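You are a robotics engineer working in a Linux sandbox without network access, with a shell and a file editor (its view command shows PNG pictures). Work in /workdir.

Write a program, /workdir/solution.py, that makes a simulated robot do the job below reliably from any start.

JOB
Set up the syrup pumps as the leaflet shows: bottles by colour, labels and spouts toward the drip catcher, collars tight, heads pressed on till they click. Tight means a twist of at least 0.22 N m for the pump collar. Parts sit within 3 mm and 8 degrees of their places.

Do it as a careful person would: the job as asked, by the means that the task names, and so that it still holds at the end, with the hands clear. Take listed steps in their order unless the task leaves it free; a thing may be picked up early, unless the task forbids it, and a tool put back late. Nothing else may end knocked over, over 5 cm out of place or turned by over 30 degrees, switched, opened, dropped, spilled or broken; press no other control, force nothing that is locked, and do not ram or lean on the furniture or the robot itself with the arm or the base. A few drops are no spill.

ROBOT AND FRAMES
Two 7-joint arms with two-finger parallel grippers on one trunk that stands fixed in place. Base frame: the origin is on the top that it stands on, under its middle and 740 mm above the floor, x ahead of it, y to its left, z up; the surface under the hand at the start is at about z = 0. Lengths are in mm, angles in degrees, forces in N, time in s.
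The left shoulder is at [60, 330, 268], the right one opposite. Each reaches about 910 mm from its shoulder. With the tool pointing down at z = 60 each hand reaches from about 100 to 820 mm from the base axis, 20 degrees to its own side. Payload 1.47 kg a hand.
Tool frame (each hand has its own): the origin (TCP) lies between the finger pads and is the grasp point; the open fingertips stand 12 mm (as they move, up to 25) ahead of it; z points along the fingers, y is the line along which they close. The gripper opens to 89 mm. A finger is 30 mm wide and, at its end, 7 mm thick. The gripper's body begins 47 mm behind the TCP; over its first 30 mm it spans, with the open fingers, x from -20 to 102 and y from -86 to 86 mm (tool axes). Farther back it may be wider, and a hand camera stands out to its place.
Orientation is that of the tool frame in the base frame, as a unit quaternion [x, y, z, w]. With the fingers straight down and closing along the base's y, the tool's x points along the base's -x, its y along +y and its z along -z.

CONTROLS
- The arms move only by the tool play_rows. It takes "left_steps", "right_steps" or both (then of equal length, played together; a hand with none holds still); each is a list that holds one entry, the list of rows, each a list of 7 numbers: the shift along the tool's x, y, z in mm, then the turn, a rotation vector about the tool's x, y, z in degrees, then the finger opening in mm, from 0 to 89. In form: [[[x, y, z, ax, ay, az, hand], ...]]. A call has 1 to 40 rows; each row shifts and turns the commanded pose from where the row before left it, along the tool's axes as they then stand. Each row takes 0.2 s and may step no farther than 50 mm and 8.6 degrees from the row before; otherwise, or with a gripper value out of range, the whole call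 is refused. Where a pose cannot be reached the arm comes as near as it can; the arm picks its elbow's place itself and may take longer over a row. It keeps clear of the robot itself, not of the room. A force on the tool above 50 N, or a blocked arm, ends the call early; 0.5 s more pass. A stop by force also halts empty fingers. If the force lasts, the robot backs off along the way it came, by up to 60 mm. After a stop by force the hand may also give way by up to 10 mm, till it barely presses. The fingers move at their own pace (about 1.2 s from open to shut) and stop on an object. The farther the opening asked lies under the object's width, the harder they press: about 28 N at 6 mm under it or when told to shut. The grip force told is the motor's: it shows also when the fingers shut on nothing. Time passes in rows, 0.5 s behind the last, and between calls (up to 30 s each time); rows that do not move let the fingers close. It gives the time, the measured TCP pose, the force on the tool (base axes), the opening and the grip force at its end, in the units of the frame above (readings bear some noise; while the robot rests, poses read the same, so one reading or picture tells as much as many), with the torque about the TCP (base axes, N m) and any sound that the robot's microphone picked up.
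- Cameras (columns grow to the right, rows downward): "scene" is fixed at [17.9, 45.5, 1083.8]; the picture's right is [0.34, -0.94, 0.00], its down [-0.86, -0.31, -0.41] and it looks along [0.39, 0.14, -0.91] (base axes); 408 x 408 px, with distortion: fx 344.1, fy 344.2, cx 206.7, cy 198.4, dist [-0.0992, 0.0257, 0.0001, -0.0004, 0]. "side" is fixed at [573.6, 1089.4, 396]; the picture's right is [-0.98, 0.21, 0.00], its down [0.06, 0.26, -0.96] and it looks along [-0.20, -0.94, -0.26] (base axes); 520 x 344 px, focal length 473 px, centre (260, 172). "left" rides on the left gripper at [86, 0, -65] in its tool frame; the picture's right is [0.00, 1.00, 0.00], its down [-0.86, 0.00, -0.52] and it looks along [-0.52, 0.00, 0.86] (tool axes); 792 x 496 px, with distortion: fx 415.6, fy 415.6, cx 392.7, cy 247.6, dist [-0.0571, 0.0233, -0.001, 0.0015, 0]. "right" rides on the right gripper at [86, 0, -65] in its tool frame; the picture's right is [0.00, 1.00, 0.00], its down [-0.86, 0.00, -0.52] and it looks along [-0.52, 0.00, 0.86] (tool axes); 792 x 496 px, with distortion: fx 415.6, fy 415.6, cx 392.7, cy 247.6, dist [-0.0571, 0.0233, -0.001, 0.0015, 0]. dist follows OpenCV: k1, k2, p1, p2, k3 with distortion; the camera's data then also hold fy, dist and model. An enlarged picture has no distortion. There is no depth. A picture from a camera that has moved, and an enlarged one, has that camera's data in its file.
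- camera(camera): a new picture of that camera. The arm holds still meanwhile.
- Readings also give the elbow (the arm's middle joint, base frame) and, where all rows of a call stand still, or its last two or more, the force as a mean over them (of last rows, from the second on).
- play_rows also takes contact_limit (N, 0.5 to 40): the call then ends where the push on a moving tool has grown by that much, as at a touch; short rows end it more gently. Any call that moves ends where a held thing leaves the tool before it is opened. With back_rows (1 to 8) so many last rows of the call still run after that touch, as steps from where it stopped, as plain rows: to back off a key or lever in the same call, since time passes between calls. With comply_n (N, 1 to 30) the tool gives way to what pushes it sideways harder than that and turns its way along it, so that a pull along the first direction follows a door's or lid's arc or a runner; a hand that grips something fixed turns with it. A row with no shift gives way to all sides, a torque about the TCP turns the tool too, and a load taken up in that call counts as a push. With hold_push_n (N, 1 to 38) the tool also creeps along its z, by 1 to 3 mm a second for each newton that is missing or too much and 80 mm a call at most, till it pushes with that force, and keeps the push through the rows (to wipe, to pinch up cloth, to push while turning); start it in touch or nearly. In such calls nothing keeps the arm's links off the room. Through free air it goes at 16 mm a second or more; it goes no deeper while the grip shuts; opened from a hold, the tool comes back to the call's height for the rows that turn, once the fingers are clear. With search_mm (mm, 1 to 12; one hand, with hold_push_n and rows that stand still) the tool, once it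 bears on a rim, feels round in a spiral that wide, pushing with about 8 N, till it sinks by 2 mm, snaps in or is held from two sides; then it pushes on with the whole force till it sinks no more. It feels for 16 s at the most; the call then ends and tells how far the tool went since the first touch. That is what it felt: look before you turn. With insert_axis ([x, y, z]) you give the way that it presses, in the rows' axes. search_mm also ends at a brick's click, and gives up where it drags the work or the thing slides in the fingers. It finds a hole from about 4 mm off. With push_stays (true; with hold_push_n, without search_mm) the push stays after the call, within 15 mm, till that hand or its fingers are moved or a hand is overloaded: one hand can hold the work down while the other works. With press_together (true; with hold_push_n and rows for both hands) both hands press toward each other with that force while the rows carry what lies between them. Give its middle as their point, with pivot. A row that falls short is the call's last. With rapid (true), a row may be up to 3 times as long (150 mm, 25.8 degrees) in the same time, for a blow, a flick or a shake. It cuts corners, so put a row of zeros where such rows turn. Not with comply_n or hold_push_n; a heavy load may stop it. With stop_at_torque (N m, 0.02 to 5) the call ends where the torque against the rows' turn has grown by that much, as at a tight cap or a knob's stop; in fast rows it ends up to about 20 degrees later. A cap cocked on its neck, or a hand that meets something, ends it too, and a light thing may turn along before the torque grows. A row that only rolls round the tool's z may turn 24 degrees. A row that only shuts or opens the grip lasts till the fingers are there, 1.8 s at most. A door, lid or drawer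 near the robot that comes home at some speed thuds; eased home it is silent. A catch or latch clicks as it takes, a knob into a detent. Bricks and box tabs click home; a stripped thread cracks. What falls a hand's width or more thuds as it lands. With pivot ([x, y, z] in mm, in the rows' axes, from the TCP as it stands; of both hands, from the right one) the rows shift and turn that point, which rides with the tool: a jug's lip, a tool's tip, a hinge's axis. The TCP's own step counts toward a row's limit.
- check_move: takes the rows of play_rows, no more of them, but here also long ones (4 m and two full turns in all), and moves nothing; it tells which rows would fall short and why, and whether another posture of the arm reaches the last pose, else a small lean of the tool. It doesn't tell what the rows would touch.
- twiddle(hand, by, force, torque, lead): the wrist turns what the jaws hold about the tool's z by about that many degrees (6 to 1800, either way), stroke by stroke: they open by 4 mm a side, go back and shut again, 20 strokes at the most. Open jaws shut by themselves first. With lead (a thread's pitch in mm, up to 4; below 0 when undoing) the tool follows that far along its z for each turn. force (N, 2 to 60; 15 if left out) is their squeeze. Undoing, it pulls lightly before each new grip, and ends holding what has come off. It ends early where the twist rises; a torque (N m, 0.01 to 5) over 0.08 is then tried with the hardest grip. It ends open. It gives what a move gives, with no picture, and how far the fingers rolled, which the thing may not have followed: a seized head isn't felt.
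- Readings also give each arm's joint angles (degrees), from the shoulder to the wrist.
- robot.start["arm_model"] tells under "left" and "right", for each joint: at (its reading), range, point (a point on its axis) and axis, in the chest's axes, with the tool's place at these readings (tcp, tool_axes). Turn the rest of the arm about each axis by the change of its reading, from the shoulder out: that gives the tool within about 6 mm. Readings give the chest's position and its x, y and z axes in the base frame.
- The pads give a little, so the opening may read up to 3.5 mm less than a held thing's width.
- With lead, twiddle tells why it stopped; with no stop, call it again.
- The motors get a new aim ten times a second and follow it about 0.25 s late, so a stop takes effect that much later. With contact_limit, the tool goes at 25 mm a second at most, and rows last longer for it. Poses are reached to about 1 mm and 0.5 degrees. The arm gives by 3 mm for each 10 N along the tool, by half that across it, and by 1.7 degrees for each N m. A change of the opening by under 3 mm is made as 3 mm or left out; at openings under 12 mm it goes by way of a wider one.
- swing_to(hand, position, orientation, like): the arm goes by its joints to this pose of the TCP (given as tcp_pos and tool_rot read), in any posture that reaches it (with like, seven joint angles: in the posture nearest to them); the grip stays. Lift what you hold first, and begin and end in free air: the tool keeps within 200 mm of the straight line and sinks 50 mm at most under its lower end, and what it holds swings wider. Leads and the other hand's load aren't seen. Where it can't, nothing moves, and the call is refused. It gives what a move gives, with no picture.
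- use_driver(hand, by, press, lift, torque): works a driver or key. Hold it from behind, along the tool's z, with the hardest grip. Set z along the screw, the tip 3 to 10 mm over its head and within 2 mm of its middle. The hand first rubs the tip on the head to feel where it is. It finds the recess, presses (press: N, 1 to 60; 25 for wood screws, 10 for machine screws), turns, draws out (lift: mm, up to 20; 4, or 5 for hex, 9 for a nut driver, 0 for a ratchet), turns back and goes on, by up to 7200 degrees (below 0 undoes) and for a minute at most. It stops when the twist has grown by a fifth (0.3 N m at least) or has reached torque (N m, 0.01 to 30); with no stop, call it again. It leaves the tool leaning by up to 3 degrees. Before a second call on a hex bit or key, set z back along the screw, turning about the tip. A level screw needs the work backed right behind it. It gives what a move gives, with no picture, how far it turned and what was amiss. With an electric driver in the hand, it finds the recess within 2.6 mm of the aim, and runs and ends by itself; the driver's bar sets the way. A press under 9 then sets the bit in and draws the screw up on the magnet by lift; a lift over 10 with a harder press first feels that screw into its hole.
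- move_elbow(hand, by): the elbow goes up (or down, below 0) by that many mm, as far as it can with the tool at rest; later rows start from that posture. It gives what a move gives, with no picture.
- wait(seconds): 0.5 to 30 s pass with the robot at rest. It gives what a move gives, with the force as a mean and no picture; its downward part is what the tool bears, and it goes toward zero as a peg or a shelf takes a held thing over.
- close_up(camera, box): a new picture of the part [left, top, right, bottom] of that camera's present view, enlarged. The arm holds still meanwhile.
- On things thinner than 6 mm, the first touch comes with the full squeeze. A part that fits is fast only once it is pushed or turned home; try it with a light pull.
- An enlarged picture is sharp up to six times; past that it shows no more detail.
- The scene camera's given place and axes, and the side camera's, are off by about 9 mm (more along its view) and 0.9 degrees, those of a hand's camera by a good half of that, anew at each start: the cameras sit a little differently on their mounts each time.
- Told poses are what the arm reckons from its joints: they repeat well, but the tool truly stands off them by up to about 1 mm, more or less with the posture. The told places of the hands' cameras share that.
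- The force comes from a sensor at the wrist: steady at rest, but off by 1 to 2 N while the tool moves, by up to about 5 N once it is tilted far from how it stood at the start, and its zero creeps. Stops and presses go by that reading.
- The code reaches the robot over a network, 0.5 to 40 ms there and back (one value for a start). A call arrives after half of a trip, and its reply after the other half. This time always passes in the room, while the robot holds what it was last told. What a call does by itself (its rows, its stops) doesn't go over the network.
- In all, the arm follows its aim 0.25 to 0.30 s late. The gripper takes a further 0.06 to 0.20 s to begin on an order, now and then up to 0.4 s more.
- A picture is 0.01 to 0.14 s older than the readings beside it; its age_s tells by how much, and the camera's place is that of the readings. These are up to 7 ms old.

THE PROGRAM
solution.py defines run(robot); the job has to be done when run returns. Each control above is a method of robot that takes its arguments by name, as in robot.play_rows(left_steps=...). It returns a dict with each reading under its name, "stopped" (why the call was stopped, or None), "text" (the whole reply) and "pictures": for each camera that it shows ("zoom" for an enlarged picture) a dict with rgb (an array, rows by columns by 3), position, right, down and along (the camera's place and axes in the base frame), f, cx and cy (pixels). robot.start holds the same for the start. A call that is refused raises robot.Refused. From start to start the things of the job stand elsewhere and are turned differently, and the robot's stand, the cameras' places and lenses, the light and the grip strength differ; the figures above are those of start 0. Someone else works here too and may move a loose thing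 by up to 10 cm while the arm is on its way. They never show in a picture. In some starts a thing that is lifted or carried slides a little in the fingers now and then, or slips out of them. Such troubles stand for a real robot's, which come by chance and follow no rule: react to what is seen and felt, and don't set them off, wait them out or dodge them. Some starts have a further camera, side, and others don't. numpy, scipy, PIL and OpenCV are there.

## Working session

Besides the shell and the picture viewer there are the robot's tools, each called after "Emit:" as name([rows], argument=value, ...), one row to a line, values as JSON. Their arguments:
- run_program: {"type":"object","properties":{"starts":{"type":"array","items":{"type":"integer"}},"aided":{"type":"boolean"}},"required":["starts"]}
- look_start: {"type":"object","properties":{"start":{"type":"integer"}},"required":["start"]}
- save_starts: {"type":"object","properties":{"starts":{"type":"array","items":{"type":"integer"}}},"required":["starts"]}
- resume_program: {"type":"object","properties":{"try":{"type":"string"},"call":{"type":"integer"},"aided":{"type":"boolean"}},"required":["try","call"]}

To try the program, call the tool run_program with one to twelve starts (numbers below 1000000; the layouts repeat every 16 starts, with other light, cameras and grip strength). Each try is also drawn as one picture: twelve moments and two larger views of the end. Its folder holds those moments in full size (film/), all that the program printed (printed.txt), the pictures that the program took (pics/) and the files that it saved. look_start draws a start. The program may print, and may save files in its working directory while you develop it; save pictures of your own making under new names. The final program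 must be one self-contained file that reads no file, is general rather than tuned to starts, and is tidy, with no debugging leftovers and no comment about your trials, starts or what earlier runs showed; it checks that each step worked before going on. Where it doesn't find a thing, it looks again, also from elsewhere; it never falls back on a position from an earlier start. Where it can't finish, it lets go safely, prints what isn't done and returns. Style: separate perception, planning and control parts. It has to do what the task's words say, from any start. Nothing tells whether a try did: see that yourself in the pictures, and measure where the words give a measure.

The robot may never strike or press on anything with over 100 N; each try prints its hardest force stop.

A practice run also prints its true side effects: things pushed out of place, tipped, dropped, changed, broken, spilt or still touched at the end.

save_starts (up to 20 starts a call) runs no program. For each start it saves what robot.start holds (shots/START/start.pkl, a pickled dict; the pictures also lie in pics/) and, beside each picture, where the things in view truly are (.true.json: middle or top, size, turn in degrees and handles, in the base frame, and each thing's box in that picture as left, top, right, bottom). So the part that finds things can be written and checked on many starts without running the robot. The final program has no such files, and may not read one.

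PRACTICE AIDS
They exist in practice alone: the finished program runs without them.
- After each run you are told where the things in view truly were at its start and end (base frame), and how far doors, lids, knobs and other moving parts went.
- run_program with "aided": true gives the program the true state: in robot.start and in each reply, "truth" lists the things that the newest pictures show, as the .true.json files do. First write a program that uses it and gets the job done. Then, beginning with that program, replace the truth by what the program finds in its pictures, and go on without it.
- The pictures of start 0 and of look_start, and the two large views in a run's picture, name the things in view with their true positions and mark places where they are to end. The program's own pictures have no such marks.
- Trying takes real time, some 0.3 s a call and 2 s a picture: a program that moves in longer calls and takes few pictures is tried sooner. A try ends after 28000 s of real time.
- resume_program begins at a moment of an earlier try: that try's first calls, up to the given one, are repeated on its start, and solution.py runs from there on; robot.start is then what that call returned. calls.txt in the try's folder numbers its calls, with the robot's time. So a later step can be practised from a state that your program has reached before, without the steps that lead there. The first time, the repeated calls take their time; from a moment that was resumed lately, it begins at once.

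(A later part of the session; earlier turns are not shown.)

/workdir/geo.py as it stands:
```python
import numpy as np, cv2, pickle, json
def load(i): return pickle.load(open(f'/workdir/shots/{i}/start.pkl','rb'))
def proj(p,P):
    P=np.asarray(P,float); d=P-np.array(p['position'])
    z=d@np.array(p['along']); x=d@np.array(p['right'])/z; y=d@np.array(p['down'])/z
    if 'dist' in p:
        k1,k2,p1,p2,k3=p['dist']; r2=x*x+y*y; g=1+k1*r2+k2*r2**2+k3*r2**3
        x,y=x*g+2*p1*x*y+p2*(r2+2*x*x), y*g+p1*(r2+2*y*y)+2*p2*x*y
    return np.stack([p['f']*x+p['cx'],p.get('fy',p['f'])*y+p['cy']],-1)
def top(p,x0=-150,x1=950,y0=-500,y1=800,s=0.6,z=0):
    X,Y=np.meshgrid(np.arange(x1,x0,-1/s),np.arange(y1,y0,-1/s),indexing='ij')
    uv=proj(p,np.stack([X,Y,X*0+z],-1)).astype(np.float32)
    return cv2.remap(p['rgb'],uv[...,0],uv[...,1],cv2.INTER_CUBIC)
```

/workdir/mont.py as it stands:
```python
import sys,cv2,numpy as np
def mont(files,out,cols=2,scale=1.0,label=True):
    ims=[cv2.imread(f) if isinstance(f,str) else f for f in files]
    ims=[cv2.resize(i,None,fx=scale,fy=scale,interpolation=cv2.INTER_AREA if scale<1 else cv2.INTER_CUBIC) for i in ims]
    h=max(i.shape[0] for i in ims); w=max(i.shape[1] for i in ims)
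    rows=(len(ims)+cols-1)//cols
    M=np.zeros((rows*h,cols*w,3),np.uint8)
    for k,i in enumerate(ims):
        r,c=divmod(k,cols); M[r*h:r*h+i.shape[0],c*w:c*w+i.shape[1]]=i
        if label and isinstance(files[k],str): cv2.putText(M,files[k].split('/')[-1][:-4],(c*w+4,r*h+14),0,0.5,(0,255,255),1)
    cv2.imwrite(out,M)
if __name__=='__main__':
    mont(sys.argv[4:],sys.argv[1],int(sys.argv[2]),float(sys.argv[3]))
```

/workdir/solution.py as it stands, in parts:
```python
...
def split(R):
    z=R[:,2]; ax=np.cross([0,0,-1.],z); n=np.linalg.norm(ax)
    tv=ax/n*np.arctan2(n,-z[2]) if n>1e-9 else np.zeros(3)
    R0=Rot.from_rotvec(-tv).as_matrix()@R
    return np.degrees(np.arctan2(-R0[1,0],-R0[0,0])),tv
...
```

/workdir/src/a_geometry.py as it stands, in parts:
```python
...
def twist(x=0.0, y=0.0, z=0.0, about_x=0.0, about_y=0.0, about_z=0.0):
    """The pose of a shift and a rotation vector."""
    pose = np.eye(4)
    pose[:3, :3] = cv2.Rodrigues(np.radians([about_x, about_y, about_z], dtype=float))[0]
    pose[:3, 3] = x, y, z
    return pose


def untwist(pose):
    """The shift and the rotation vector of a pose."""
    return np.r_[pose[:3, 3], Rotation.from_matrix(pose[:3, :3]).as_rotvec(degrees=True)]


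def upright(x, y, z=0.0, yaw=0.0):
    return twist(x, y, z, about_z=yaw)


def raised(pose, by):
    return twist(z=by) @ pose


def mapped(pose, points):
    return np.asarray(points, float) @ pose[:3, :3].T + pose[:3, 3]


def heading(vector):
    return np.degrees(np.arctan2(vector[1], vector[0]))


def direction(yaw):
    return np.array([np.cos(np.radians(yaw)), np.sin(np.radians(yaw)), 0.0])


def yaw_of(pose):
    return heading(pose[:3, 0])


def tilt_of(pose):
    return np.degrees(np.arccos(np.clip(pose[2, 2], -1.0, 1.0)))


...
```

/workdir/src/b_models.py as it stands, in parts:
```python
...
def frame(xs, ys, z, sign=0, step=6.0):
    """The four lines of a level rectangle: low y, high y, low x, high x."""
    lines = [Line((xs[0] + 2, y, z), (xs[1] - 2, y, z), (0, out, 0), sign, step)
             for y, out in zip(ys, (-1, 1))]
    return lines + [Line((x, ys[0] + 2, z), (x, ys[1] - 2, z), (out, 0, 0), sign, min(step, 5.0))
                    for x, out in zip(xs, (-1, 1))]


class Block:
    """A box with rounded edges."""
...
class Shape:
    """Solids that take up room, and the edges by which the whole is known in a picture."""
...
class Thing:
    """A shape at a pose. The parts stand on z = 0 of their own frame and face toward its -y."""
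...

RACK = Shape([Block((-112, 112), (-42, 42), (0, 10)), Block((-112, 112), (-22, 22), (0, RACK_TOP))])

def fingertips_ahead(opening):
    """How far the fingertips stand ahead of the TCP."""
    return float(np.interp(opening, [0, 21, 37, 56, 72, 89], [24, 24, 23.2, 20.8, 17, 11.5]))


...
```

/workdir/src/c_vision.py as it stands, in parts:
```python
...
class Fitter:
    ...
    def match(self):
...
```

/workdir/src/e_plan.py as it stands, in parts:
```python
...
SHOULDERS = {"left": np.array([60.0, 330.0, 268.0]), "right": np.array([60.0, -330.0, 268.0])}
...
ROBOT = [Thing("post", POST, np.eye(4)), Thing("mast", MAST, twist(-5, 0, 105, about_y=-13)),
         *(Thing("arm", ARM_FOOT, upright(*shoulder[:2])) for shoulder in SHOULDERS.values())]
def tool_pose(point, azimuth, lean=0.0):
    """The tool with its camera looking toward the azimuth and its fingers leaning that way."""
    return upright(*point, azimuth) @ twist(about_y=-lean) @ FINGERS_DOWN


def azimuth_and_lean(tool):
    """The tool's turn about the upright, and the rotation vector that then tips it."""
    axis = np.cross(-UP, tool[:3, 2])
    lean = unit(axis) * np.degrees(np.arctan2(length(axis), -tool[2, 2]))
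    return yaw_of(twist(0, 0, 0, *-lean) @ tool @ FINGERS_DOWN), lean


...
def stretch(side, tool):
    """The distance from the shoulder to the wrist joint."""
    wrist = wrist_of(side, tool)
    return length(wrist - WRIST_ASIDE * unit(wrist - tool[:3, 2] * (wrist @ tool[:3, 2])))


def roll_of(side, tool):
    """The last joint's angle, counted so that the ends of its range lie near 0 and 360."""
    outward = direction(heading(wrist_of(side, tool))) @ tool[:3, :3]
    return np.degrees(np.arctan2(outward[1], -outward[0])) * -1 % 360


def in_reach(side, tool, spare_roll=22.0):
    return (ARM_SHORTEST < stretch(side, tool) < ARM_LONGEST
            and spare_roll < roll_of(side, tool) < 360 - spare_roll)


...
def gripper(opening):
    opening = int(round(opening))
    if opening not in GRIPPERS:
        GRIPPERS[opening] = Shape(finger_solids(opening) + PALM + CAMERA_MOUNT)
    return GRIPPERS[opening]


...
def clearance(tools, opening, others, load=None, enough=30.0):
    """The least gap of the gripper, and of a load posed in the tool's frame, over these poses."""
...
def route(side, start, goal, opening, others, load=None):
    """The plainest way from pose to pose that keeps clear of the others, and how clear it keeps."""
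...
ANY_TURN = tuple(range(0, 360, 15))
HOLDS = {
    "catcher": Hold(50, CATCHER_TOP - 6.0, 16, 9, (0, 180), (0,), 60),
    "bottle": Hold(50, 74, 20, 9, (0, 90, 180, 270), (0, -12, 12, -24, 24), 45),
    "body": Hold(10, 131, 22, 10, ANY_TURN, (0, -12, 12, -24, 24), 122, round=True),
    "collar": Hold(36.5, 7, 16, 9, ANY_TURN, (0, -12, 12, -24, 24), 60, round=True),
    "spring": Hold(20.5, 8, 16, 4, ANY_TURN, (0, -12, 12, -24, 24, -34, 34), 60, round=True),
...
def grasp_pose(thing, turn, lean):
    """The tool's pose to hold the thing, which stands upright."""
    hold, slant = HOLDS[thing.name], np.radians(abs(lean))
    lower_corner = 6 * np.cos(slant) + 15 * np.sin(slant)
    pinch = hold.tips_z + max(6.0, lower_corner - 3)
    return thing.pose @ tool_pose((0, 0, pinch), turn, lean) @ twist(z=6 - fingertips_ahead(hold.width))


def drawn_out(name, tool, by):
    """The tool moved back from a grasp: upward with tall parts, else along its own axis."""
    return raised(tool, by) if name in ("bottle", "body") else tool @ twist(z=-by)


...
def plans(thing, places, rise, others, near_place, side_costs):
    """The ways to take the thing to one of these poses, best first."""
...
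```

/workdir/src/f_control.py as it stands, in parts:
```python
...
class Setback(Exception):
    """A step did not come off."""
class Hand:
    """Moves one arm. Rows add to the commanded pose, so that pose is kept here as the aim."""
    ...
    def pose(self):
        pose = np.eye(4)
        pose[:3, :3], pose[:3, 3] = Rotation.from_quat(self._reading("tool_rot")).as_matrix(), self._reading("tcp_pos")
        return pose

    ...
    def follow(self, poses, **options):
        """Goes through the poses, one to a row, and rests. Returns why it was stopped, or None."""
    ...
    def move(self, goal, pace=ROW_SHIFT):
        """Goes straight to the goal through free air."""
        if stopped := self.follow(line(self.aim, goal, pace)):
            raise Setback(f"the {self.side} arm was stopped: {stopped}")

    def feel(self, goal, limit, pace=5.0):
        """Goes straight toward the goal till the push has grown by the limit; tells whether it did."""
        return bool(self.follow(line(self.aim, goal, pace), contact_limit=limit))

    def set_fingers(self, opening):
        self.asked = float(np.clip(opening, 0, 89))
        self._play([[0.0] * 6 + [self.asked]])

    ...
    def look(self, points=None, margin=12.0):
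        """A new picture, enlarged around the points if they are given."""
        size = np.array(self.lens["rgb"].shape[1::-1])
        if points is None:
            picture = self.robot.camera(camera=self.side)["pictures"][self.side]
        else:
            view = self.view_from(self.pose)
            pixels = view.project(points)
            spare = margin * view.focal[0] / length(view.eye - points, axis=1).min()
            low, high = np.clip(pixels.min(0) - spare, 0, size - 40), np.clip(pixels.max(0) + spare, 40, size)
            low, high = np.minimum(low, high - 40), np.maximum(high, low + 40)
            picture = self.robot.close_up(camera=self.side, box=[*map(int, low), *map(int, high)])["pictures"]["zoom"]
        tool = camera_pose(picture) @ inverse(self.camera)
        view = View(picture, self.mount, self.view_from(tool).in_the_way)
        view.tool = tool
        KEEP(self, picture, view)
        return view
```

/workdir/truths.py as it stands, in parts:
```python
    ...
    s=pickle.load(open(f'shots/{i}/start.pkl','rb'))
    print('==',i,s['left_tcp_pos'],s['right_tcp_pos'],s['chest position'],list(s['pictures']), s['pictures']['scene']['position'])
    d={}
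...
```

```bash
cd /workdir && head -12 runs/004_start3/calls.txt | cut -c1-200; cat > build.py <<'EOF'
"build.py [dev main.py [state.pkl]] : concatenates src into solution.py; without arguments the debug hooks are stripped"
import sys,glob,re,base64
parts=[open(f).read().rstrip('\n')+'\n' for f in sorted(glob.glob('/workdir/src/[a-h]_*.py'))]
text=''.join(parts)
if len(sys.argv)>1:
    text+=open('/workdir/src/z_debug.py').read()
    text+='\nSTATE=%r\n'%(open(sys.argv[3],'rb').read() if len(sys.argv)>3 else None)
    if len(sys.argv)>2: text+=open(sys.argv[2]).read()
else:
    text=''.join(l for l in text.splitlines(True) if not re.match(r'\s*(LOG|KEEP|NOTE|CHECKPOINT)\(',l))
open('/workdir/solution.py','w').write(text)
compile(text,'solution.py','exec'); print(len(text.splitlines()),'lines')
EOF
cat > src/d_survey.py <<'EOF'


# =============================================================================
# Perception: what stands where on the table
# =============================================================================

SEATS_Z = {"bottle": CADDY_FLOOR, "body": CADDY_FLOOR + NECK_Z - FLANGE_Z, "collar": 115.0, "spring": 135.0,
           "head": 160.0}


def seat(name, pocket):
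    """A part's place in the caddy's frame."""
    if name == "catcher":
        return upright(0, TRAY_Y, CADDY_FLOOR)
    return upright(POCKETS_X[pocket], POCKET_Y, SEATS_Z[name])


class Bench:
    """What is known to be on the table. Placed parts are kept in the caddy's frame, so that they move with it."""

    def __init__(self):
        self.caddy, self.loose, self.fixtures, self.placed = None, [], [], {}

    def in_caddy(self, name, pocket):
        part = self.placed[name, pocket]
        return part.at(self.caddy.pose @ part.pose)

    def things(self, *without):
        """All that takes up room, but for these loose things or (name, pocket) places."""
        known = [self.caddy, *self.loose, *self.fixtures]
        return ([thing for thing in known if thing is not None and thing not in without]
                + [self.in_caddy(*key) for key in self.placed if key not in without])
EOF
cat > src/g_job.py <<'EOF'


# =============================================================================
# The job
# =============================================================================

HOVER = 75.0


class Job:
    def __init__(self, robot):
        self.hands = {side: Hand(robot, side) for side in SHOULDERS}
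        self.bench = Bench()

    def obstacles(self, hand, *without):
        idle = [Thing("gripper", gripper(other.opening), other.aim) for other in self.hands.values() if other is not hand]
        return self.bench.things(*without) + ROBOT + idle

    def travel(self, hand, goal, load=None):
        poses, kept = route(hand.side, hand.aim, goal, hand.asked, self.obstacles(hand), load)
        NOTE("route", kept, poses and len(poses))
        if poses is None or kept < 1:
            raise Setback(f"the {hand.side} arm has no clear way")
        if stopped := hand.follow(poses):
            raise Setback(f"the {hand.side} arm was stopped: {stopped}")

    def calibrate(self, hand):
        views, centre = [], self.bench.caddy.middle
        outward = heading(centre[:2] - SHOULDERS[hand.side][:2])
        turns = [(-125, 300, 0), (-65, 420, -20), (0, 260, 0), (0, 430, 10), (65, 300, -20), (125, 400, 0)]
        if roll_of(hand.side, hand.aim) > 180:
            turns.reverse()
        for turn, distance, lean in turns:
            for farther in (0, 50, 100, -50):
                tool = looking_at(hand.camera, centre, outward + turn, distance + farther, lean)
                if in_reach(hand.side, tool) and clearance([tool], hand.asked, self.obstacles(hand), enough=40) >= 40:
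                    self.travel(hand, tool)
                    views.append(hand.look(mapped(self.bench.caddy.pose, CADDY.points), 30))
                    break
        found = calibrate(hand.mount, views, self.bench.caddy, self.bench.things(self.bench.caddy))
        NOTE("calibrated", hand.mount.error, found)
        self.bench.caddy.pose = found.pose

    def outline_points(self, thing):
        return mapped(thing.pose, thing.shape.points)

    def sight(self, hand, thing, spread, slack=(0,) * 6, without=(), load=None):
        others = self.bench.things(thing, *without) + ([] if load is None else [load.at(hand.pose @ load.pose)])
        view = hand.look(self.outline_points(thing), 6 + max(spread[:3]))
        found = fit(thing, [view], spread, slack, others)
        NOTE("sight", thing.name, found, untwist(inverse(thing.pose) @ found.pose))
        return found

    def in_hand(self, hand, load, spread=(2, 0, 0, 0, 0, 0), slack=(0, 0.5, 0.3, 0.3, 1, 0.3)):
        carried = load.at(hand.pose @ load.pose)
        view = hand.look(self.outline_points(carried), 10)
        found = fit(carried, [view], spread, slack, axes=hand.pose @ twist(z=fingertips_ahead(hand.opening) - 6))
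        NOTE("in hand", load.name, found, untwist(inverse(hand.pose) @ found.pose @ inverse(load.pose)))
        return load.at(inverse(hand.pose) @ found.pose)

    def take(self, hand, thing, plan):
        hold = HOLDS[thing.name]
        hand.asked = hold.width + hold.spare
        self.travel(hand, drawn_out(thing.name, grasp_pose(thing, plan.turn, plan.lean), HOVER))
        turn = 0 if hold.round else 3
        thing.pose = self.sight(hand, thing, (3, 3, 0, 0, 0, turn)).pose
        tool = grasp_pose(thing, plan.turn, plan.lean)
        hand.move(drawn_out(thing.name, tool, 55))
        if hand.feel(tool, 6):
            raise Setback("touched")
        hand.set_fingers(hold.width - hold.squeeze)
        load = thing.at(inverse(hand.pose) @ thing.pose)
        load.pose[1, 3] = 0
        self.bench.loose.remove(thing)
        hand.move(raised(hand.aim, hold.lift), 15)
        return self.in_hand(hand, load)

    def plan(self, thing, pocket):
        place = self.bench.caddy.pose @ seat(thing.name, pocket)
        turns = ANY_TURN if HOLDS[thing.name].round else (0, 180) if thing.name == "catcher" else (0,)
        hand = self.hands["left"]
        found = plans(thing, [place @ twist(about_z=turn) for turn in turns], 60, self.obstacles(hand, thing),
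                      self.obstacles(hand, thing, *[key for key in self.bench.placed if key[1] == pocket],
                                     *([self.bench.caddy] if thing.name == "catcher" else [])), {"left": 0})
        NOTE("plans", len(found), found[0].turn, found[0].lean, found[0].cost)
        return found[0]
EOF
python3 - <<'EOF'
import re
s=open('/workdir/src/e_plan.py').read()
s=s.replace('''def azimuth_and_lean(tool):''','''def looking_at(camera, target, azimuth, distance, lean=0.0):
    """The tool's pose that puts the target in the middle of the picture; camera is its pose in the tool's frame."""
    tool = tool_pose((0, 0, 0), azimuth, lean)
    return twist(*(target - mapped(tool @ camera, (0, 0, distance)))) @ tool


def azimuth_and_lean(tool):''')
open('/workdir/src/e_plan.py','w').write(s)
s=open('/workdir/src/f_control.py').read()
s=s.replace("        view.tool = tool\n        KEEP(self, picture, view)","        KEEP(self, picture, view, tool)")
open('/workdir/src/f_control.py','w').write(s)
EOF
cat > src/z_debug.py <<'EOF'


import pickle, time, traceback, copy
np.set_printoptions(precision=2, suppress=True, linewidth=200)
_N = [0]
class Counting:
    "numbers the calls as calls.txt does"
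    def __init__(s, robot, n=0): s._r, s.n, s.truth = robot, n, {}
    def __getattr__(s, name):
        a = getattr(s._r, name)
        if name in ('start', 'Refused'): return a
        def call(**kw):
            s.n += 1
            r = a(**kw); s.last = r
            return r
        return call
def LOG(hand, rows, options):
    r = hand.reply
    extra = {k: v for k, v in r.items() if not k.startswith(('left_', 'right_', 'chest', 'text', 'pictures', 'truth', 'time_s', 'left joints', 'right joints')) and v is not None}
    print(f" #{hand.robot.n} {r['time_s']:.0f}s {hand.side[0]} {len(rows)}r {options or ''} at {hand.pose[:3,3]} F{hand.force} T{hand.torque} op {hand.opening}/{r[hand.side+'_gripper_force']} j7 {r[hand.side+'_joint angles'][6]:.0f} {extra or ''}")
def KEEP(hand, picture, view, tool):
    view.number = hand.robot.n; view.tool = tool
    p = {k: v for k, v in picture.items() if k != 'rgb'}
    p.update(png=cv2.imencode('.png', picture['rgb'])[1], hand=hand.side, tool=tool, mount=hand.mount.error.copy(), opening=hand.opening)
    pickle.dump(p, open(f'v{view.number:03d}.pkl', 'wb'))
def _txt(a):
    if isinstance(a, Match): return f'[{a.pose[:3,3]} yaw {yaw_of(a.pose):.2f} tilt {tilt_of(a.pose):.1f} share {a.share:.2f} n {a.count}]'
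    if isinstance(a, Thing): return f'<{a.name}{a.colour} {a.pose[:3,3].round(0)} {yaw_of(a.pose):.0f}>'
    if isinstance(a, float): return f'{a:.2f}'
    if isinstance(a, (list, tuple)): return '(' + ' '.join(map(_txt, a)) + ')'
    return str(a)
_ROBOT = [None]
def NOTE(*a): print(f'  v{_ROBOT[0].n}', *map(_txt, a))
def TRUE(name, near=None):
    T = [(t['centre'], t['yaw'], t['tilt'], t['foot_top_z']) for t in _ROBOT[0].last.get('truth', []) if name in t['name']]
    return T if near is None else sorted(T, key=lambda t: length(np.array(t[0][:2]) - near[:2]))[:1]
SHAPES = dict(caddy=CADDY, catcher=CATCHER, bottle=BOTTLE, body=BODY, collar=COLLAR, spring=SPRING, head=HEAD, rack=RACK)
class _P(pickle.Pickler):
    def persistent_id(s, o):
        if isinstance(o, Shape):
            for k, v in SHAPES.items():
                if o is v: return k
class _U(pickle.Unpickler):
    def persistent_load(s, k): return SHAPES[k]
    def find_class(s, m, n): return globals()[n] if n in globals() and not m.startswith('numpy') else super().find_class(m, n)
def _plain(o):
    if isinstance(o, Shape):
        for k, v in SHAPES.items():
            if o is v: return ('@shape', k)
    if isinstance(o, (list, tuple)): return type(o)(map(_plain, o))
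    if isinstance(o, dict): return {k: _plain(v) for k, v in o.items()}
    if type(o).__name__ in globals() and hasattr(o, '__dict__') and globals()[type(o).__name__] is type(o): return ('@obj', type(o).__name__, _plain(o.__dict__))
    return o
def _rich(o):
    if isinstance(o, tuple) and len(o) and isinstance(o[0], str) and o[0] == '@shape': return SHAPES[o[1]]
    if isinstance(o, tuple) and len(o) and isinstance(o[0], str) and o[0] == '@obj':
        x = object.__new__(globals()[o[1]]); x.__dict__.update(_rich(o[2])); return x
    if isinstance(o, (list, tuple)): return type(o)(map(_rich, o))
    if isinstance(o, dict): return {k: _rich(v) for k, v in o.items()}
    return o
def CHECKPOINT(job, *extra):
    n = _ROBOT[0].n
    hands = {s: {k: (v if k not in ('reply', 'lens') else {a: b for a, b in v.items() if a not in ('pictures', 'truth', 'text', 'rgb')}) for k, v in h.__dict__.items() if k != 'robot'} for s, h in job.hands.items()}
    pickle.dump(_plain(dict(n=n, hands=hands, job={k: v for k, v in job.__dict__.items() if k not in ('hands', 'robot', 'views')}, extra=extra)), open(f'state{n:03d}.pkl', 'wb'))
    print('  == checkpoint', n)
def begin(robot):
    if STATE is None:
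        _ROBOT[0] = robot = Counting(robot); robot.last = robot.start
        return Job(robot), ()
    st = _rich(pickle.loads(STATE))
    _ROBOT[0] = robot = Counting(robot, st['n']); robot.last = robot.start
    job = object.__new__(Job); job.__dict__.update(st['job']); job.hands = {}; job.robot = robot
    for s, d in st['hands'].items():
        h = job.hands[s] = object.__new__(Hand); h.__dict__.update(d); h.robot = robot; h.lens['rgb'] = np.zeros((496, 792, 3), np.uint8)
    return job, st['extra']
def from_truth(job, truth):
    b = job.bench
    for t in truth:
        n = t['name'].split()[-1]; pose = upright(*t['centre'][:2], t['foot_top_z'][0], t['yaw'])
        if n == 'head': pose = pose @ twist(y=20)
        th = Thing(n, SHAPES[n], pose)
        if n == 'caddy': b.caddy = th
        else: b.loose.append(th)
    bodies = [t.pose for t in b.loose if t.name == 'body']
    b.fixtures.append(Thing('rack', RACK, upright(*np.mean(bodies, 0)[:2, 3], 0, yaw_of(bodies[0]))))
EOF
mkdir -p x; cat > x/t1.py <<'EOF'
def run(robot):
    job,_=begin(robot); from_truth(job, robot.start['truth'])
    print(len(job.bench.loose))
    L,R=job.hands['left'],job.hands['right']
    job.travel(R, tool_pose((130,-520,330), 60))
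    job.calibrate(L)
    CHECKPOINT(job)
    cat=[t for t in job.bench.loose if t.name=='catcher'][0]
    plan=job.plan(cat,None)
    load=job.take(L,cat,plan)
    job.travel(L, raised(plan.place,40)@inverse(load.pose), load)
    CHECKPOINT(job,load,plan)
    f=job.sight(L,job.bench.caddy,(2,2,0,0,0,1),load=load)
    load=job.in_hand(L,load)
    robot=L.robot; robot.camera(camera='scene')
EOF
python3 build.py dev x/t1.py
```

```text
1 2.8 s play_rows
2 6.0 s play_rows
3 6.0 s camera
4 6.0 s close_up
5 8.2 s play_rows
6 8.2 s camera
7 8.3 s close_up
8 11.7 s play_rows
9 11.7 s camera
10 11.7 s close_up
11 13.9 s play_rows
12 13.9 s camera
1168 lines
```

Emit:
run_program(starts=[3], aided=true)

```text
start 3: the program crashed; ended at 4 s after 1 calls; force stops 1, the hardest at 50 N; side effects: none; picture: runs/007_start3/film.png
truly, at the start (base frame, mm): syrup caddy middle [444.0, 181.0, 17.0], turned -156.0 degrees; drip catcher middle [325.0, -113.0, 9.0], turned -135.0 degrees; syrup bottle middle [410.0, 453.0, 64.0], turned -5.0 degrees; pump body middle [719.0, 392.0, 99.0], turned -137.0 degrees; pump spring middle [186.0, 228.0, 12.0], turned 21.0 degrees; syrup bottle middle [715.0, 598.0, 64.0], turned -125.0 degrees; pump body middle [671.0, 348.0, 99.0], turned -137.0 degrees; pump spring middle [302.0, 250.0, 12.0], turned 72.0 degrees; syrup bottle middle [509.0, 386.0, 64.0], turned -48.0 degrees; pump body middle [623.0, 304.0, 99.0], turned -137.0 degrees; pump spring middle [35.0, 163.0, 12.0], turned -126.0 degrees; pump collar middle [195.0, 127.0, 10.0], turned 101.0 degrees; pump collar middle [100.0, 133.0, 10.0], turned -39.0 degrees; pump collar middle [116.0, 55.0, 10.0], turned -85.0 degrees; pump head middle [282.0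, 43.0, 14.0], turned -151.0 degrees; pump head middle [204.0, -38.0, 14.0], turned -170.0 degrees
truly, at the end (base frame, mm): syrup caddy middle [444.0, 181.0, 17.0], turned -156.0 degrees; drip catcher middle [325.0, -113.0, 9.0], turned -135.0 degrees; syrup bottle middle [410.0, 453.0, 64.0], turned -5.0 degrees; pump body middle [719.0, 392.0, 99.0], turned -137.0 degrees; pump spring middle [186.0, 228.0, 12.0], turned 21.0 degrees; syrup bottle middle [715.0, 598.0, 64.0], turned -125.0 degrees; pump body middle [671.0, 348.0, 99.0], turned -137.0 degrees; pump spring middle [302.0, 250.0, 12.0], turned 72.0 degrees; syrup bottle middle [509.0, 386.0, 64.0], turned -48.0 degrees; pump body middle [623.0, 304.0, 99.0], turned -137.0 degrees; pump spring middle [35.0, 163.0, 12.0], turned -126.0 degrees; pump collar middle [195.0, 127.0, 10.0], turned 101.0 degrees; pump collar middle [100.0, 133.0, 10.0], turned -39.0 degrees; pump collar middle [116.0, 55.0, 10.0], turned -85.0 degrees; pump head middle [282.0, 43.0, 14.0], turned -151.0 degrees; pump head middle [204.0, -38.0, 14.0], turned -170.0 degrees
15
  v0 route 22.00 39
 #1 4s r 40r  at [ 456.9 -311.9  367.4] F[-1.5  1.2 -0.3] T[-0.1  -0.2   0.08] op 88.7/0.4 j7 -71 {'stopped': 'stopped in row 16 (right hand): the force on the tool passed its limit at 50 N (the readings are from after the stop); the commanded pose is now the measured one', 'stops so far': '1, the hardest at 50 N', 'stopped in row 16 (right hand)': 'the force on the tool passed its limit at 50 N (the readings are from after the stop); the commanded pose is now the measured one'}
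Traceback (most recent call last):
  File "solution.py", line 1158, in run
    job.travel(R, tool_pose((130,-520,330), 60))
    ~~~~~~~~~~^^^^^^^^^^^^^^^^^^^^^^^^^^^^^^^^^^
  File "solution.py", line 1005, in travel
    raise Setback(f"the {hand.side} arm was stopped: {stopped}")
<run_path>.Setback: the right arm was stopped: stopped in row 16 (right hand): the force on the tool passed its limit at 50 N (the readings are from after the stop); the commanded pose is now the measured one
```

View /workdir/runs/007_start3/film.png

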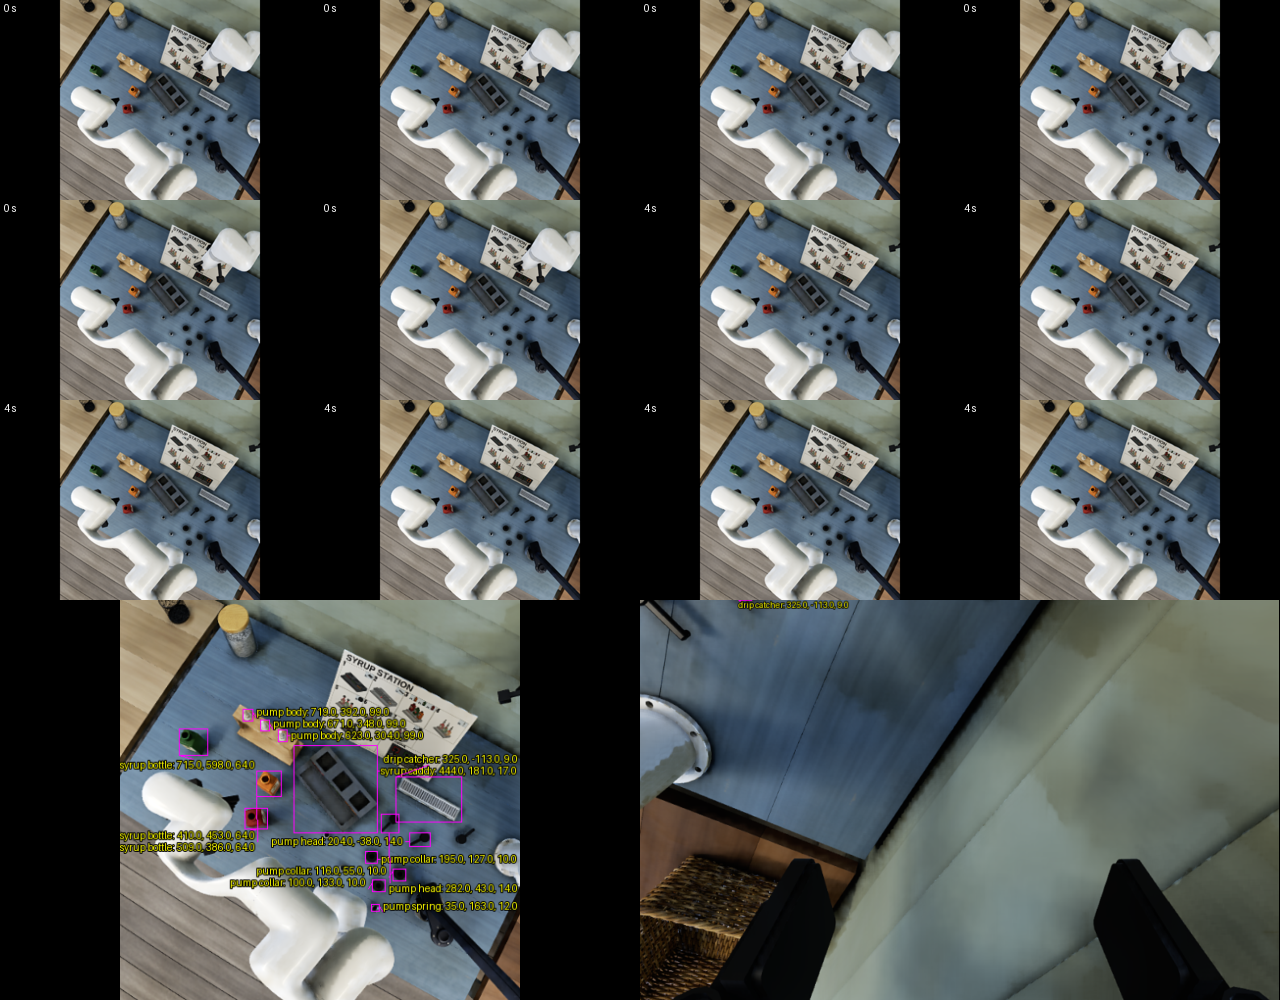

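```bash
cd /workdir && python3 - <<'EOF'
from geo import *
from mont import mont
ims=[]
for i in range(16):
    s=load(i); print(i,s['left_tcp_pos'],s['right_tcp_pos'],s['right_tool_rot'],s['left_tool_rot'])
    im=top(s['pictures']['scene'],x0=-100,x1=1100,y0=-700,y1=900,s=0.25)[...,::-1].copy()
    for x in range(0,1100,200):
        for y in range(-600,900,200): cv2.circle(im,(int((900-y)*.25),int((1100-x)*.25)),1,(0,255,255),-1)
    cv2.putText(im,str(i),(3,20),0,.7,(0,255,255),2); ims.append(im)
mont(ims,'v/m.png',4,1.0)
EOF
```

```text
0 [380.0, 516.1, 296.5] [387.1, 58.0, 334.4] [0.0, 1.0, 0.0, 0.0] [0.0, 1.0, 0.0, 0.0]
1 [392.7, 478.1, 363.4] [461.5, -30.5, 373.9] [0.0, 1.0, 0.0, 0.0] [0.001, 1.0, 0.001, -0.001]
2 [356.7, 440.2, 333.1] [461.8, -25.2, 314.7] [0.001, 1.0, 0.001, 0.001] [0.0, 1.0, 0.0, 0.0]
3 [417.5, 513.7, 329.4] [461.9, -14.4, 385.9] [0.0, 1.0, 0.0, 0.0] [0.0, 1.0, 0.0, 0.0]
4 [376.4, 518.8, 334.0] [389.9, 37.5, 353.1] [0.0, 1.0, 0.0, 0.0] [0.0, 1.0, 0.0, 0.001]
5 [456.9, 427.2, 332.3] [390.3, 30.3, 289.3] [0.0, 1.0, 0.0, 0.0] [0.0, 1.0, 0.0, 0.0]
6 [350.7, 391.4, 380.2] [389.2, 45.8, 338.9] [0.0, 1.0, 0.0, 0.0] [0.0, 1.0, 0.0, 0.0]
7 [471.7, 452.1, 342.9] [390.6, -29.0, 318.6] [0.001, 1.0, -0.001, 0.0] [0.0, 1.0, 0.0, 0.0]
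8 [357.1, 509.1, 386.0] [462.4, 4.1, 357.7] [-0.001, 1.0, -0.001, -0.001] [0.0, 1.0, 0.001, 0.0]
9 [385.2, 508.9, 307.1] [507.7, 9.9, 282.3] [0.0, 1.0, 0.0, 0.0] [0.0, 1.0, 0.0, 0.0]
10 [422.2, 408.8, 287.0] [391.1, -28.8, 327.8] [0.001, 1.0, -0.001, 0.0] [0.0, 1.0, 0.0, 0.0]
11 [380.0, 423.5, 359.3] [319.5, 31.8, 386.1] [0.001, 1.0, 0.0, 0.0] [0.0, 1.0, 0.0, 0.0]
12 [385.7, 426.0, 306.0] [389.8, 36.8, 297.4] [0.0, 1.0, 0.001, 0.0] [0.0, 1.0, 0.0, 0.001]
13 [363.5, 286.8, 309.3] [461.0, -43.3, 364.5] [0.0, 1.0, 0.0, 0.001] [0.0, 1.0, 0.0, 0.0]
14 [415.7, 510.3, 300.6] [513.1, -20.2, 341.6] [0.0, 1.0, 0.0, 0.0] [-0.001, 1.0, 0.0, 0.0]
15 [419.9, 484.1, 280.3] [493.2, 1.7, 337.5] [-0.001, 1.0, 0.0, 0.0] [0.0, 1.0, 0.0, 0.0]
```

View /workdir/v/m.png

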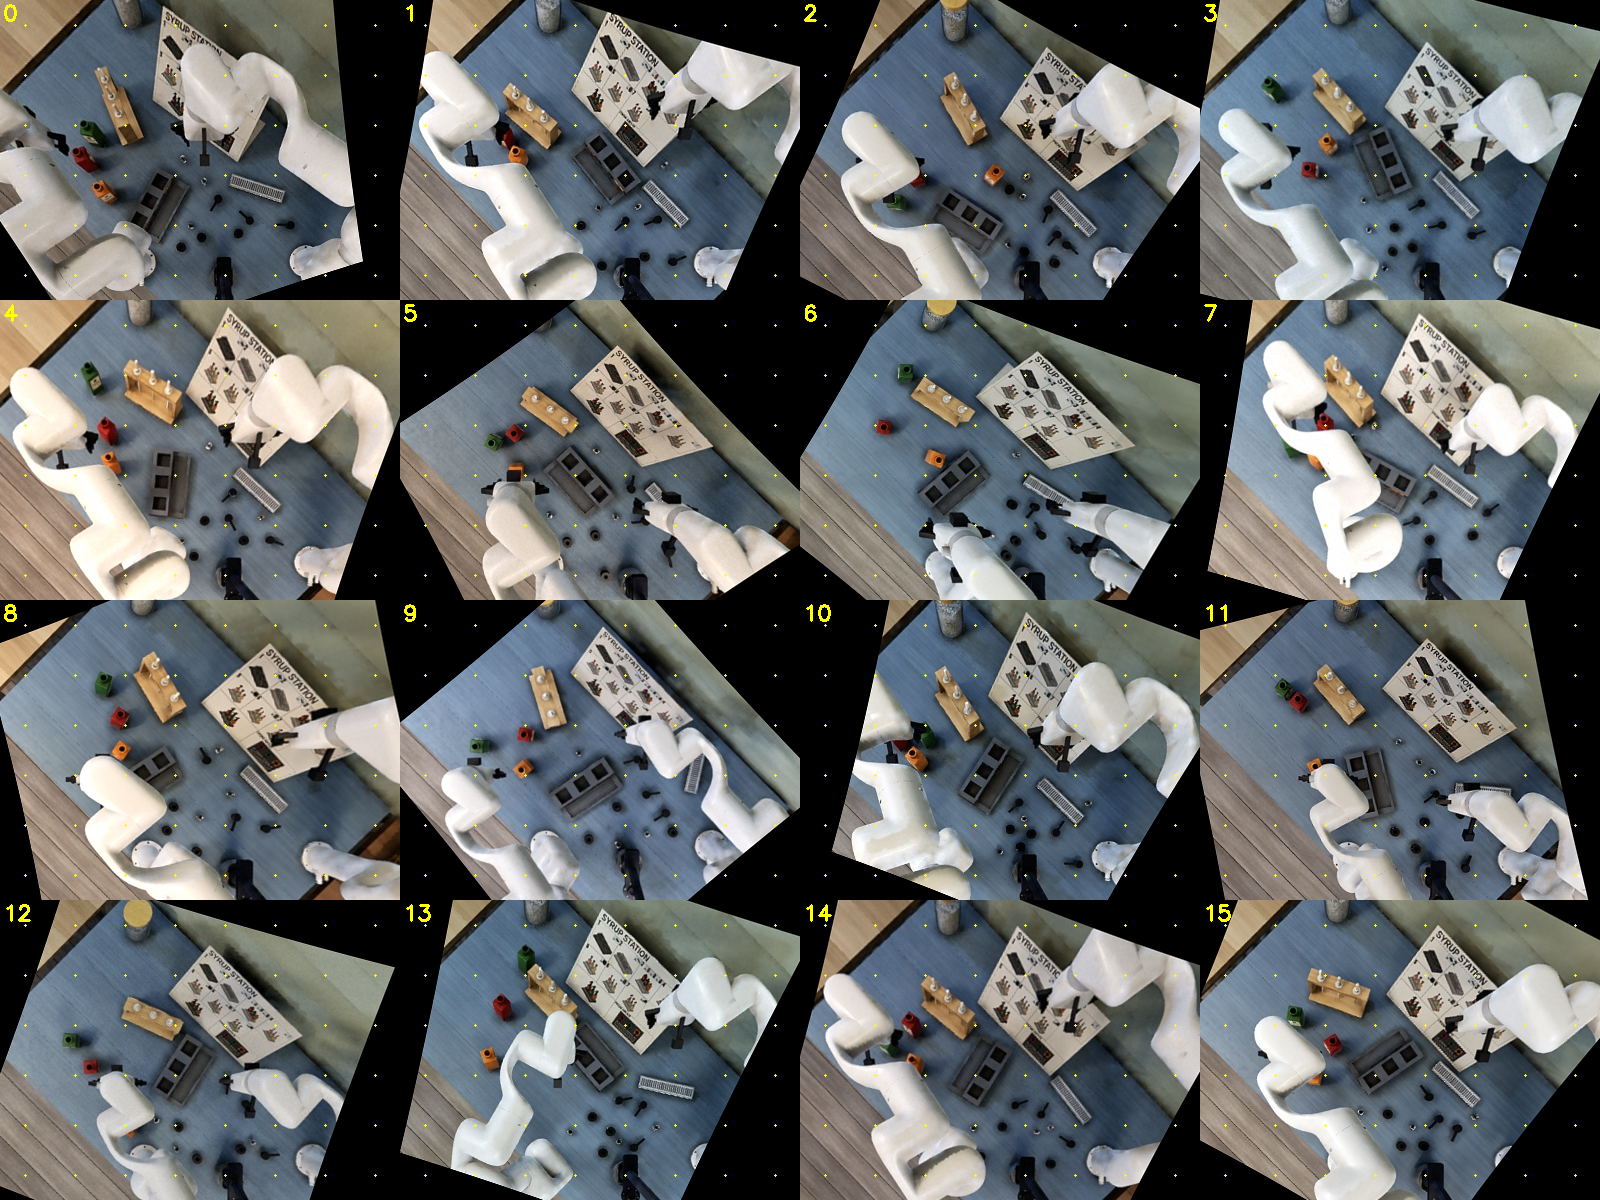

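```bash
cd /workdir && python3 - <<'EOF'
from geo import *
from mont import mont
ims=[]
for i in range(16):
    s=load(i); p=s['pictures']['side']; print(i,p['position'],p['along'],end='; ')
    if i in (0,1,2,5,6,9): ims.append((255*(p['rgb'][...,::-1]/255)**.8).astype(np.uint8))
mont(ims,'v/m.png',3,1.0)
EOF
```

```text
0 [ 573.6 1089.4  396. ] [-0.2025 -0.9435 -0.2623]; 1 [ 522.7 1101.3  517. ] [-0.2171 -0.8733 -0.4362]; 2 [ 365.4 1057.5  419.9] [-0.0163 -0.9527 -0.3033]; 3 [ 639.9 1224.9  406.1] [-0.2458 -0.9303 -0.2722]; 4 [ 779.  1084.9  555.9] [-0.3881 -0.7975 -0.4619]; 5 [ 678.2 1338.   639.3] [-0.1941 -0.8888 -0.4151]; 6 [ 512.9 1528.3  601.3] [-0.0603 -0.9399 -0.336 ]; 7 [ 370.3 1029.6  520.4] [ 0.1138 -0.8904 -0.4408]; 8 [ 535.2 1184.3  473.9] [-0.1611 -0.9294 -0.3319]; 9 [ 523.  1053.3  445.3] [-0.2006 -0.9053 -0.3744]; 10 [520.5 992.5 385.2] [-0.0985 -0.9546 -0.2811]; 11 [ 387.8 1142.9  525.8] [ 0.1133 -0.9056 -0.4086]; 12 [ 625.1 1079.2  435.6] [-0.3256 -0.875  -0.3583]; 13 [ 575.2 1123.9  422.7] [-0.0465 -0.9555 -0.2915]; 14 [759.8 980.3 461.5] [-0.4682 -0.8018 -0.3712]; 15 [ 473.2 1088.   563.6] [-0.0896 -0.8809 -0.4648]; 
```

View /workdir/v/m.png

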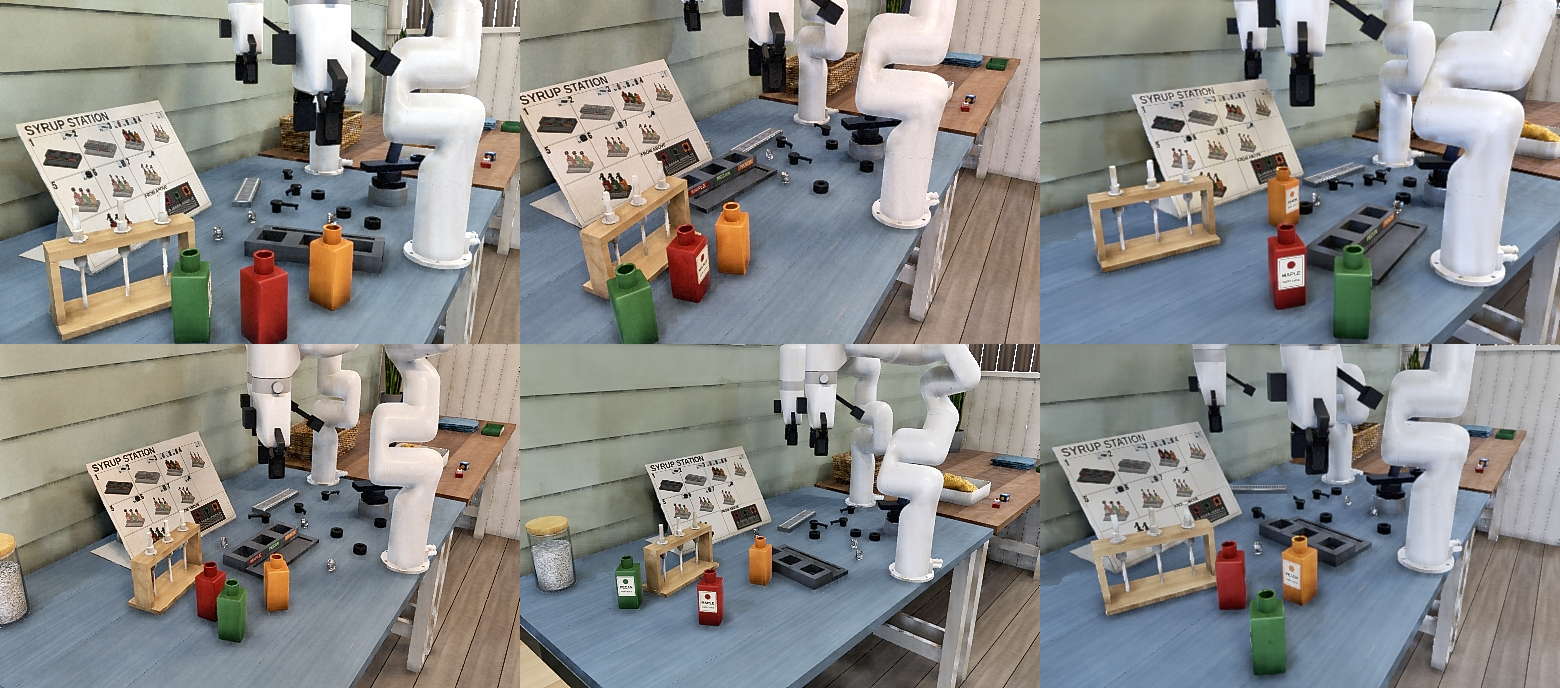

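```bash
cd /workdir && python3 - <<'EOF'
s=open('/workdir/src/g_job.py').read()
s=s.replace('''    def calibrate(self, hand):''','''    def park(self, hand):
        """Folds the arm, so that it passes the wall, and swings it out of the other arm's way."""
        sense = 1 if hand.side == "left" else -1
        bearing = heading(hand.aim[:2, 3] - SHOULDERS[hand.side][:2])
        for bearing, radius in ((bearing, 185), (sense * 125, 185), (sense * 135, 330)):
            place = SHOULDERS[hand.side] + direction(bearing) * radius + UP * 70
            self.travel(hand, tool_pose(place, bearing + sense * 90))

    def calibrate(self, hand):''')
open('/workdir/src/g_job.py','w').write(s)
s=open('/workdir/src/b_models.py').read()
s=s.replace('''RACK = Shape(''','''WALL = Shape([Block((-1200, 1200), (0, 24), (0, 900))])

RACK = Shape(''')
open('/workdir/src/b_models.py','w').write(s)
s=open('/workdir/src/z_debug.py').read()
s=s.replace("rack=RACK)","rack=RACK, wall=WALL)")
s+="    b.fixtures.append(Thing('wall', WALL, upright(525, -240, 0, -132)))\n"
open('/workdir/src/z_debug.py','w').write(s)
EOF
sed -i 's/job.travel(R, tool_pose((130,-520,330), 60))/job.park(R)/' x/t1.py
python3 - <<'EOF'
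from dev import *
R=tool_pose((461,-14,386),0); print(roll_of('right',R))
for b in (38,-125): 
    for d in (90,-90): print(b,d,roll_of('right',tool_pose(SHOULDERS['right']+direction(b)*185+UP*70,b+d)),stretch('right',tool_pose(SHOULDERS['right']+direction(b)*185+UP*70,b+d)))
EOF
python3 build.py dev x/t1.py
```

```text
321.7608323096763
38 90 90.00000000000001 335.2163480500316
38 -90 270.0 335.2163480500316
-125 90 90.00000000000001 335.21634805003174
-125 -90 270.0 335.21634805003174
1179 lines
```

Emit:
run_program(starts=[3], aided=true)

```text
start 3: the program ran to its end; ended at 51 s after 23 calls; force stops 0; side effects: syrup drip is still touched; picture: runs/008_start3/film.png
truly, at the start (base frame, mm): syrup caddy middle [444.0, 181.0, 17.0], turned -156.0 degrees; drip catcher middle [325.0, -113.0, 9.0], turned -135.0 degrees; syrup bottle middle [410.0, 453.0, 64.0], turned -5.0 degrees; pump body middle [719.0, 392.0, 99.0], turned -137.0 degrees; pump spring middle [186.0, 228.0, 12.0], turned 21.0 degrees; syrup bottle middle [715.0, 598.0, 64.0], turned -125.0 degrees; pump body middle [671.0, 348.0, 99.0], turned -137.0 degrees; pump spring middle [302.0, 250.0, 12.0], turned 72.0 degrees; syrup bottle middle [509.0, 386.0, 64.0], turned -48.0 degrees; pump body middle [623.0, 304.0, 99.0], turned -137.0 degrees; pump spring middle [35.0, 163.0, 12.0], turned -126.0 degrees; pump collar middle [195.0, 127.0, 10.0], turned 101.0 degrees; pump collar middle [100.0, 133.0, 10.0], turned -39.0 degrees; pump collar middle [116.0, 55.0, 10.0], turned -85.0 degrees; pump head middle [282.0, 43.0, 14.0], turned -151.0 degrees; pump head middle [204.0, -38.0, 14.0], turned -170.0 degrees
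truly, at the end (base frame, mm): syrup caddy middle [444.0, 181.0, 17.0], turned -156.0 degrees; drip catcher middle [428.0, 215.0, 51.0], turned -156.0 degrees; syrup bottle middle [410.0, 453.0, 64.0], turned -5.0 degrees; pump body middle [719.0, 392.0, 99.0], turned -137.0 degrees; pump spring middle [186.0, 228.0, 12.0], turned 21.0 degrees; syrup bottle middle [715.0, 598.0, 64.0], turned -125.0 degrees; pump body middle [671.0, 348.0, 99.0], turned -137.0 degrees; pump spring middle [302.0, 250.0, 12.0], turned 72.0 degrees; syrup bottle middle [509.0, 386.0, 64.0], turned -48.0 degrees; pump body middle [623.0, 304.0, 99.0], turned -137.0 degrees; pump spring middle [35.0, 163.0, 12.0], turned -126.0 degrees; pump collar middle [195.0, 127.0, 10.0], turned 101.0 degrees; pump collar middle [100.0, 133.0, 10.0], turned -39.0 degrees; pump collar middle [116.0, 55.0, 10.0], turned -85.0 degrees; pump head middle [282.0, 43.0, 14.0], turned -151.0 degrees; pump head middle [204.0, -38.0, 14.0], turned -170.0 degrees
15
  v0 route 22.00 8
 #1 3s r 9r  at [ 205.6 -215.6  337.6] F[ 0.1  0.1 -0.1] T[ 0.    0.02 -0.01] op 88.7/0.0 j7 -102 
  v1 route 22.00 42
 #2 11s r 40r  at [ -23.7 -494.8  338. ] F[-0.3  0.5  0.3] T[-0.09 -0.04 -0.01] op 88.7/0.1 j7 -52 
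 #3 12s r 3r  at [ -45.5 -481.5  338. ] F[ 0.1 -0.3 -0.2] T[ 0.04  0.02 -0.01] op 88.7/0.1 j7 -44 
  v3 route 22.00 5
 #4 14s r 6r  at [-173.2 -563.6  337.6] F[ 0.   0.2 -0.2] T[-0.02  0.   -0.01] op 88.7/0.1 j7 -48 
  v4 route 22.00 33
 #5 22s l 34r  at [473.9  64.2 296.5] F[ 0.1 -0.4 -0.1] T[0.06 0.01 0.  ] op 88.7/0.1 j7 -41 
  v6 route 22.00 9
 #7 24s l 10r  at [445.3 181.7 221.9] F[ 0.  -0.2  0. ] T[0.04 0.   0.  ] op 88.7/0.0 j7 -131 
  v8 route 22.00 30
 #9 31s l 31r  at [442.  203.3 340. ] F[-0.2  0.1 -0.1] T[-0.02 -0.02 -0.01] op 88.7/0.0 j7 111 
  v10 route 22.00 9
 #11 34s l 10r  at [501.  220.  209.7] F[-0.1 -0.3  0.2] T[ 0.05 -0.02  0.01] op 88.7/0.0 j7 46 
  v12 calibrated [-0.29  1.84  8.06 -0.08  0.33  0.35] [[444.45 182.53  -0.61] yaw -156.22 tilt 0.0 share 0.97 n 1184]
  == checkpoint 12
  v12 plans 4 180 0 3.53
  v12 route 22.00 22
 #13 40s l 23r  at [ 325.7 -113.   106.9] F[0.2 0.  0. ] T[0.01 0.04 0.01] op 66.0/0.0 j7 -48 
  v14 sight catcher [[ 326.41 -111.81    0.  ] yaw -135.04 tilt 0.0 share 0.96 n 189] [-1.83  0.15  0.    0.    0.   -0.04]
 #15 41s l 2r  at [ 326.7 -112.3   86.7] F[ 0.1 -0.1  0. ] T[0.02 0.01 0.01] op 66.0/0.1 j7 -48 
 #16 44s l 11r {'contact_limit': 6} at [ 326.8 -112.4   31.9] F[ 0.2  0.2 -0.1] T[-0.02  0.03  0.01] op 66.0/0.0 j7 -44 
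 #17 45s l 1r  at [ 326.6 -112.4   31.9] F[ 0.5 -0.4 -0.2] T[-0.03  0.11  0.04] op 50.0/23.3 j7 -44 
 #18 47s l 5r  at [ 326.5 -112.6   92.1] F[-0.1 -0.2 -1.9] T[ 0.03 -0.02 -0.01] op 50.0/23.8 j7 -48 
  v19 in hand catcher [[ 326.39 -111.88   60.62] yaw -135.14 tilt 0.1 share 0.99 n 140] [-0.19  0.55 -0.42  0.    0.06  0.1 ]
  v19 route 13.57 15
 #20 51s l 16r  at [429.1 216.5  74. ] F[-0.1  0.  -1.8] T[ 0.01 -0.02  0.  ] op 50.0/24.5 j7 -102 
  == checkpoint 20
  v21 sight caddy [[444.52 183.35  -0.61] yaw -156.16 tilt 0.0 share 0.94 n 77] [-0.4  -0.72 -0.   -0.   -0.    0.06]
  v22 in hand catcher [[428.8  217.23  42.43] yaw -156.48 tilt 0.2 share 1.00 n 140] [ 0.37  0.2   0.09  0.02  0.08 -0.  ]
```

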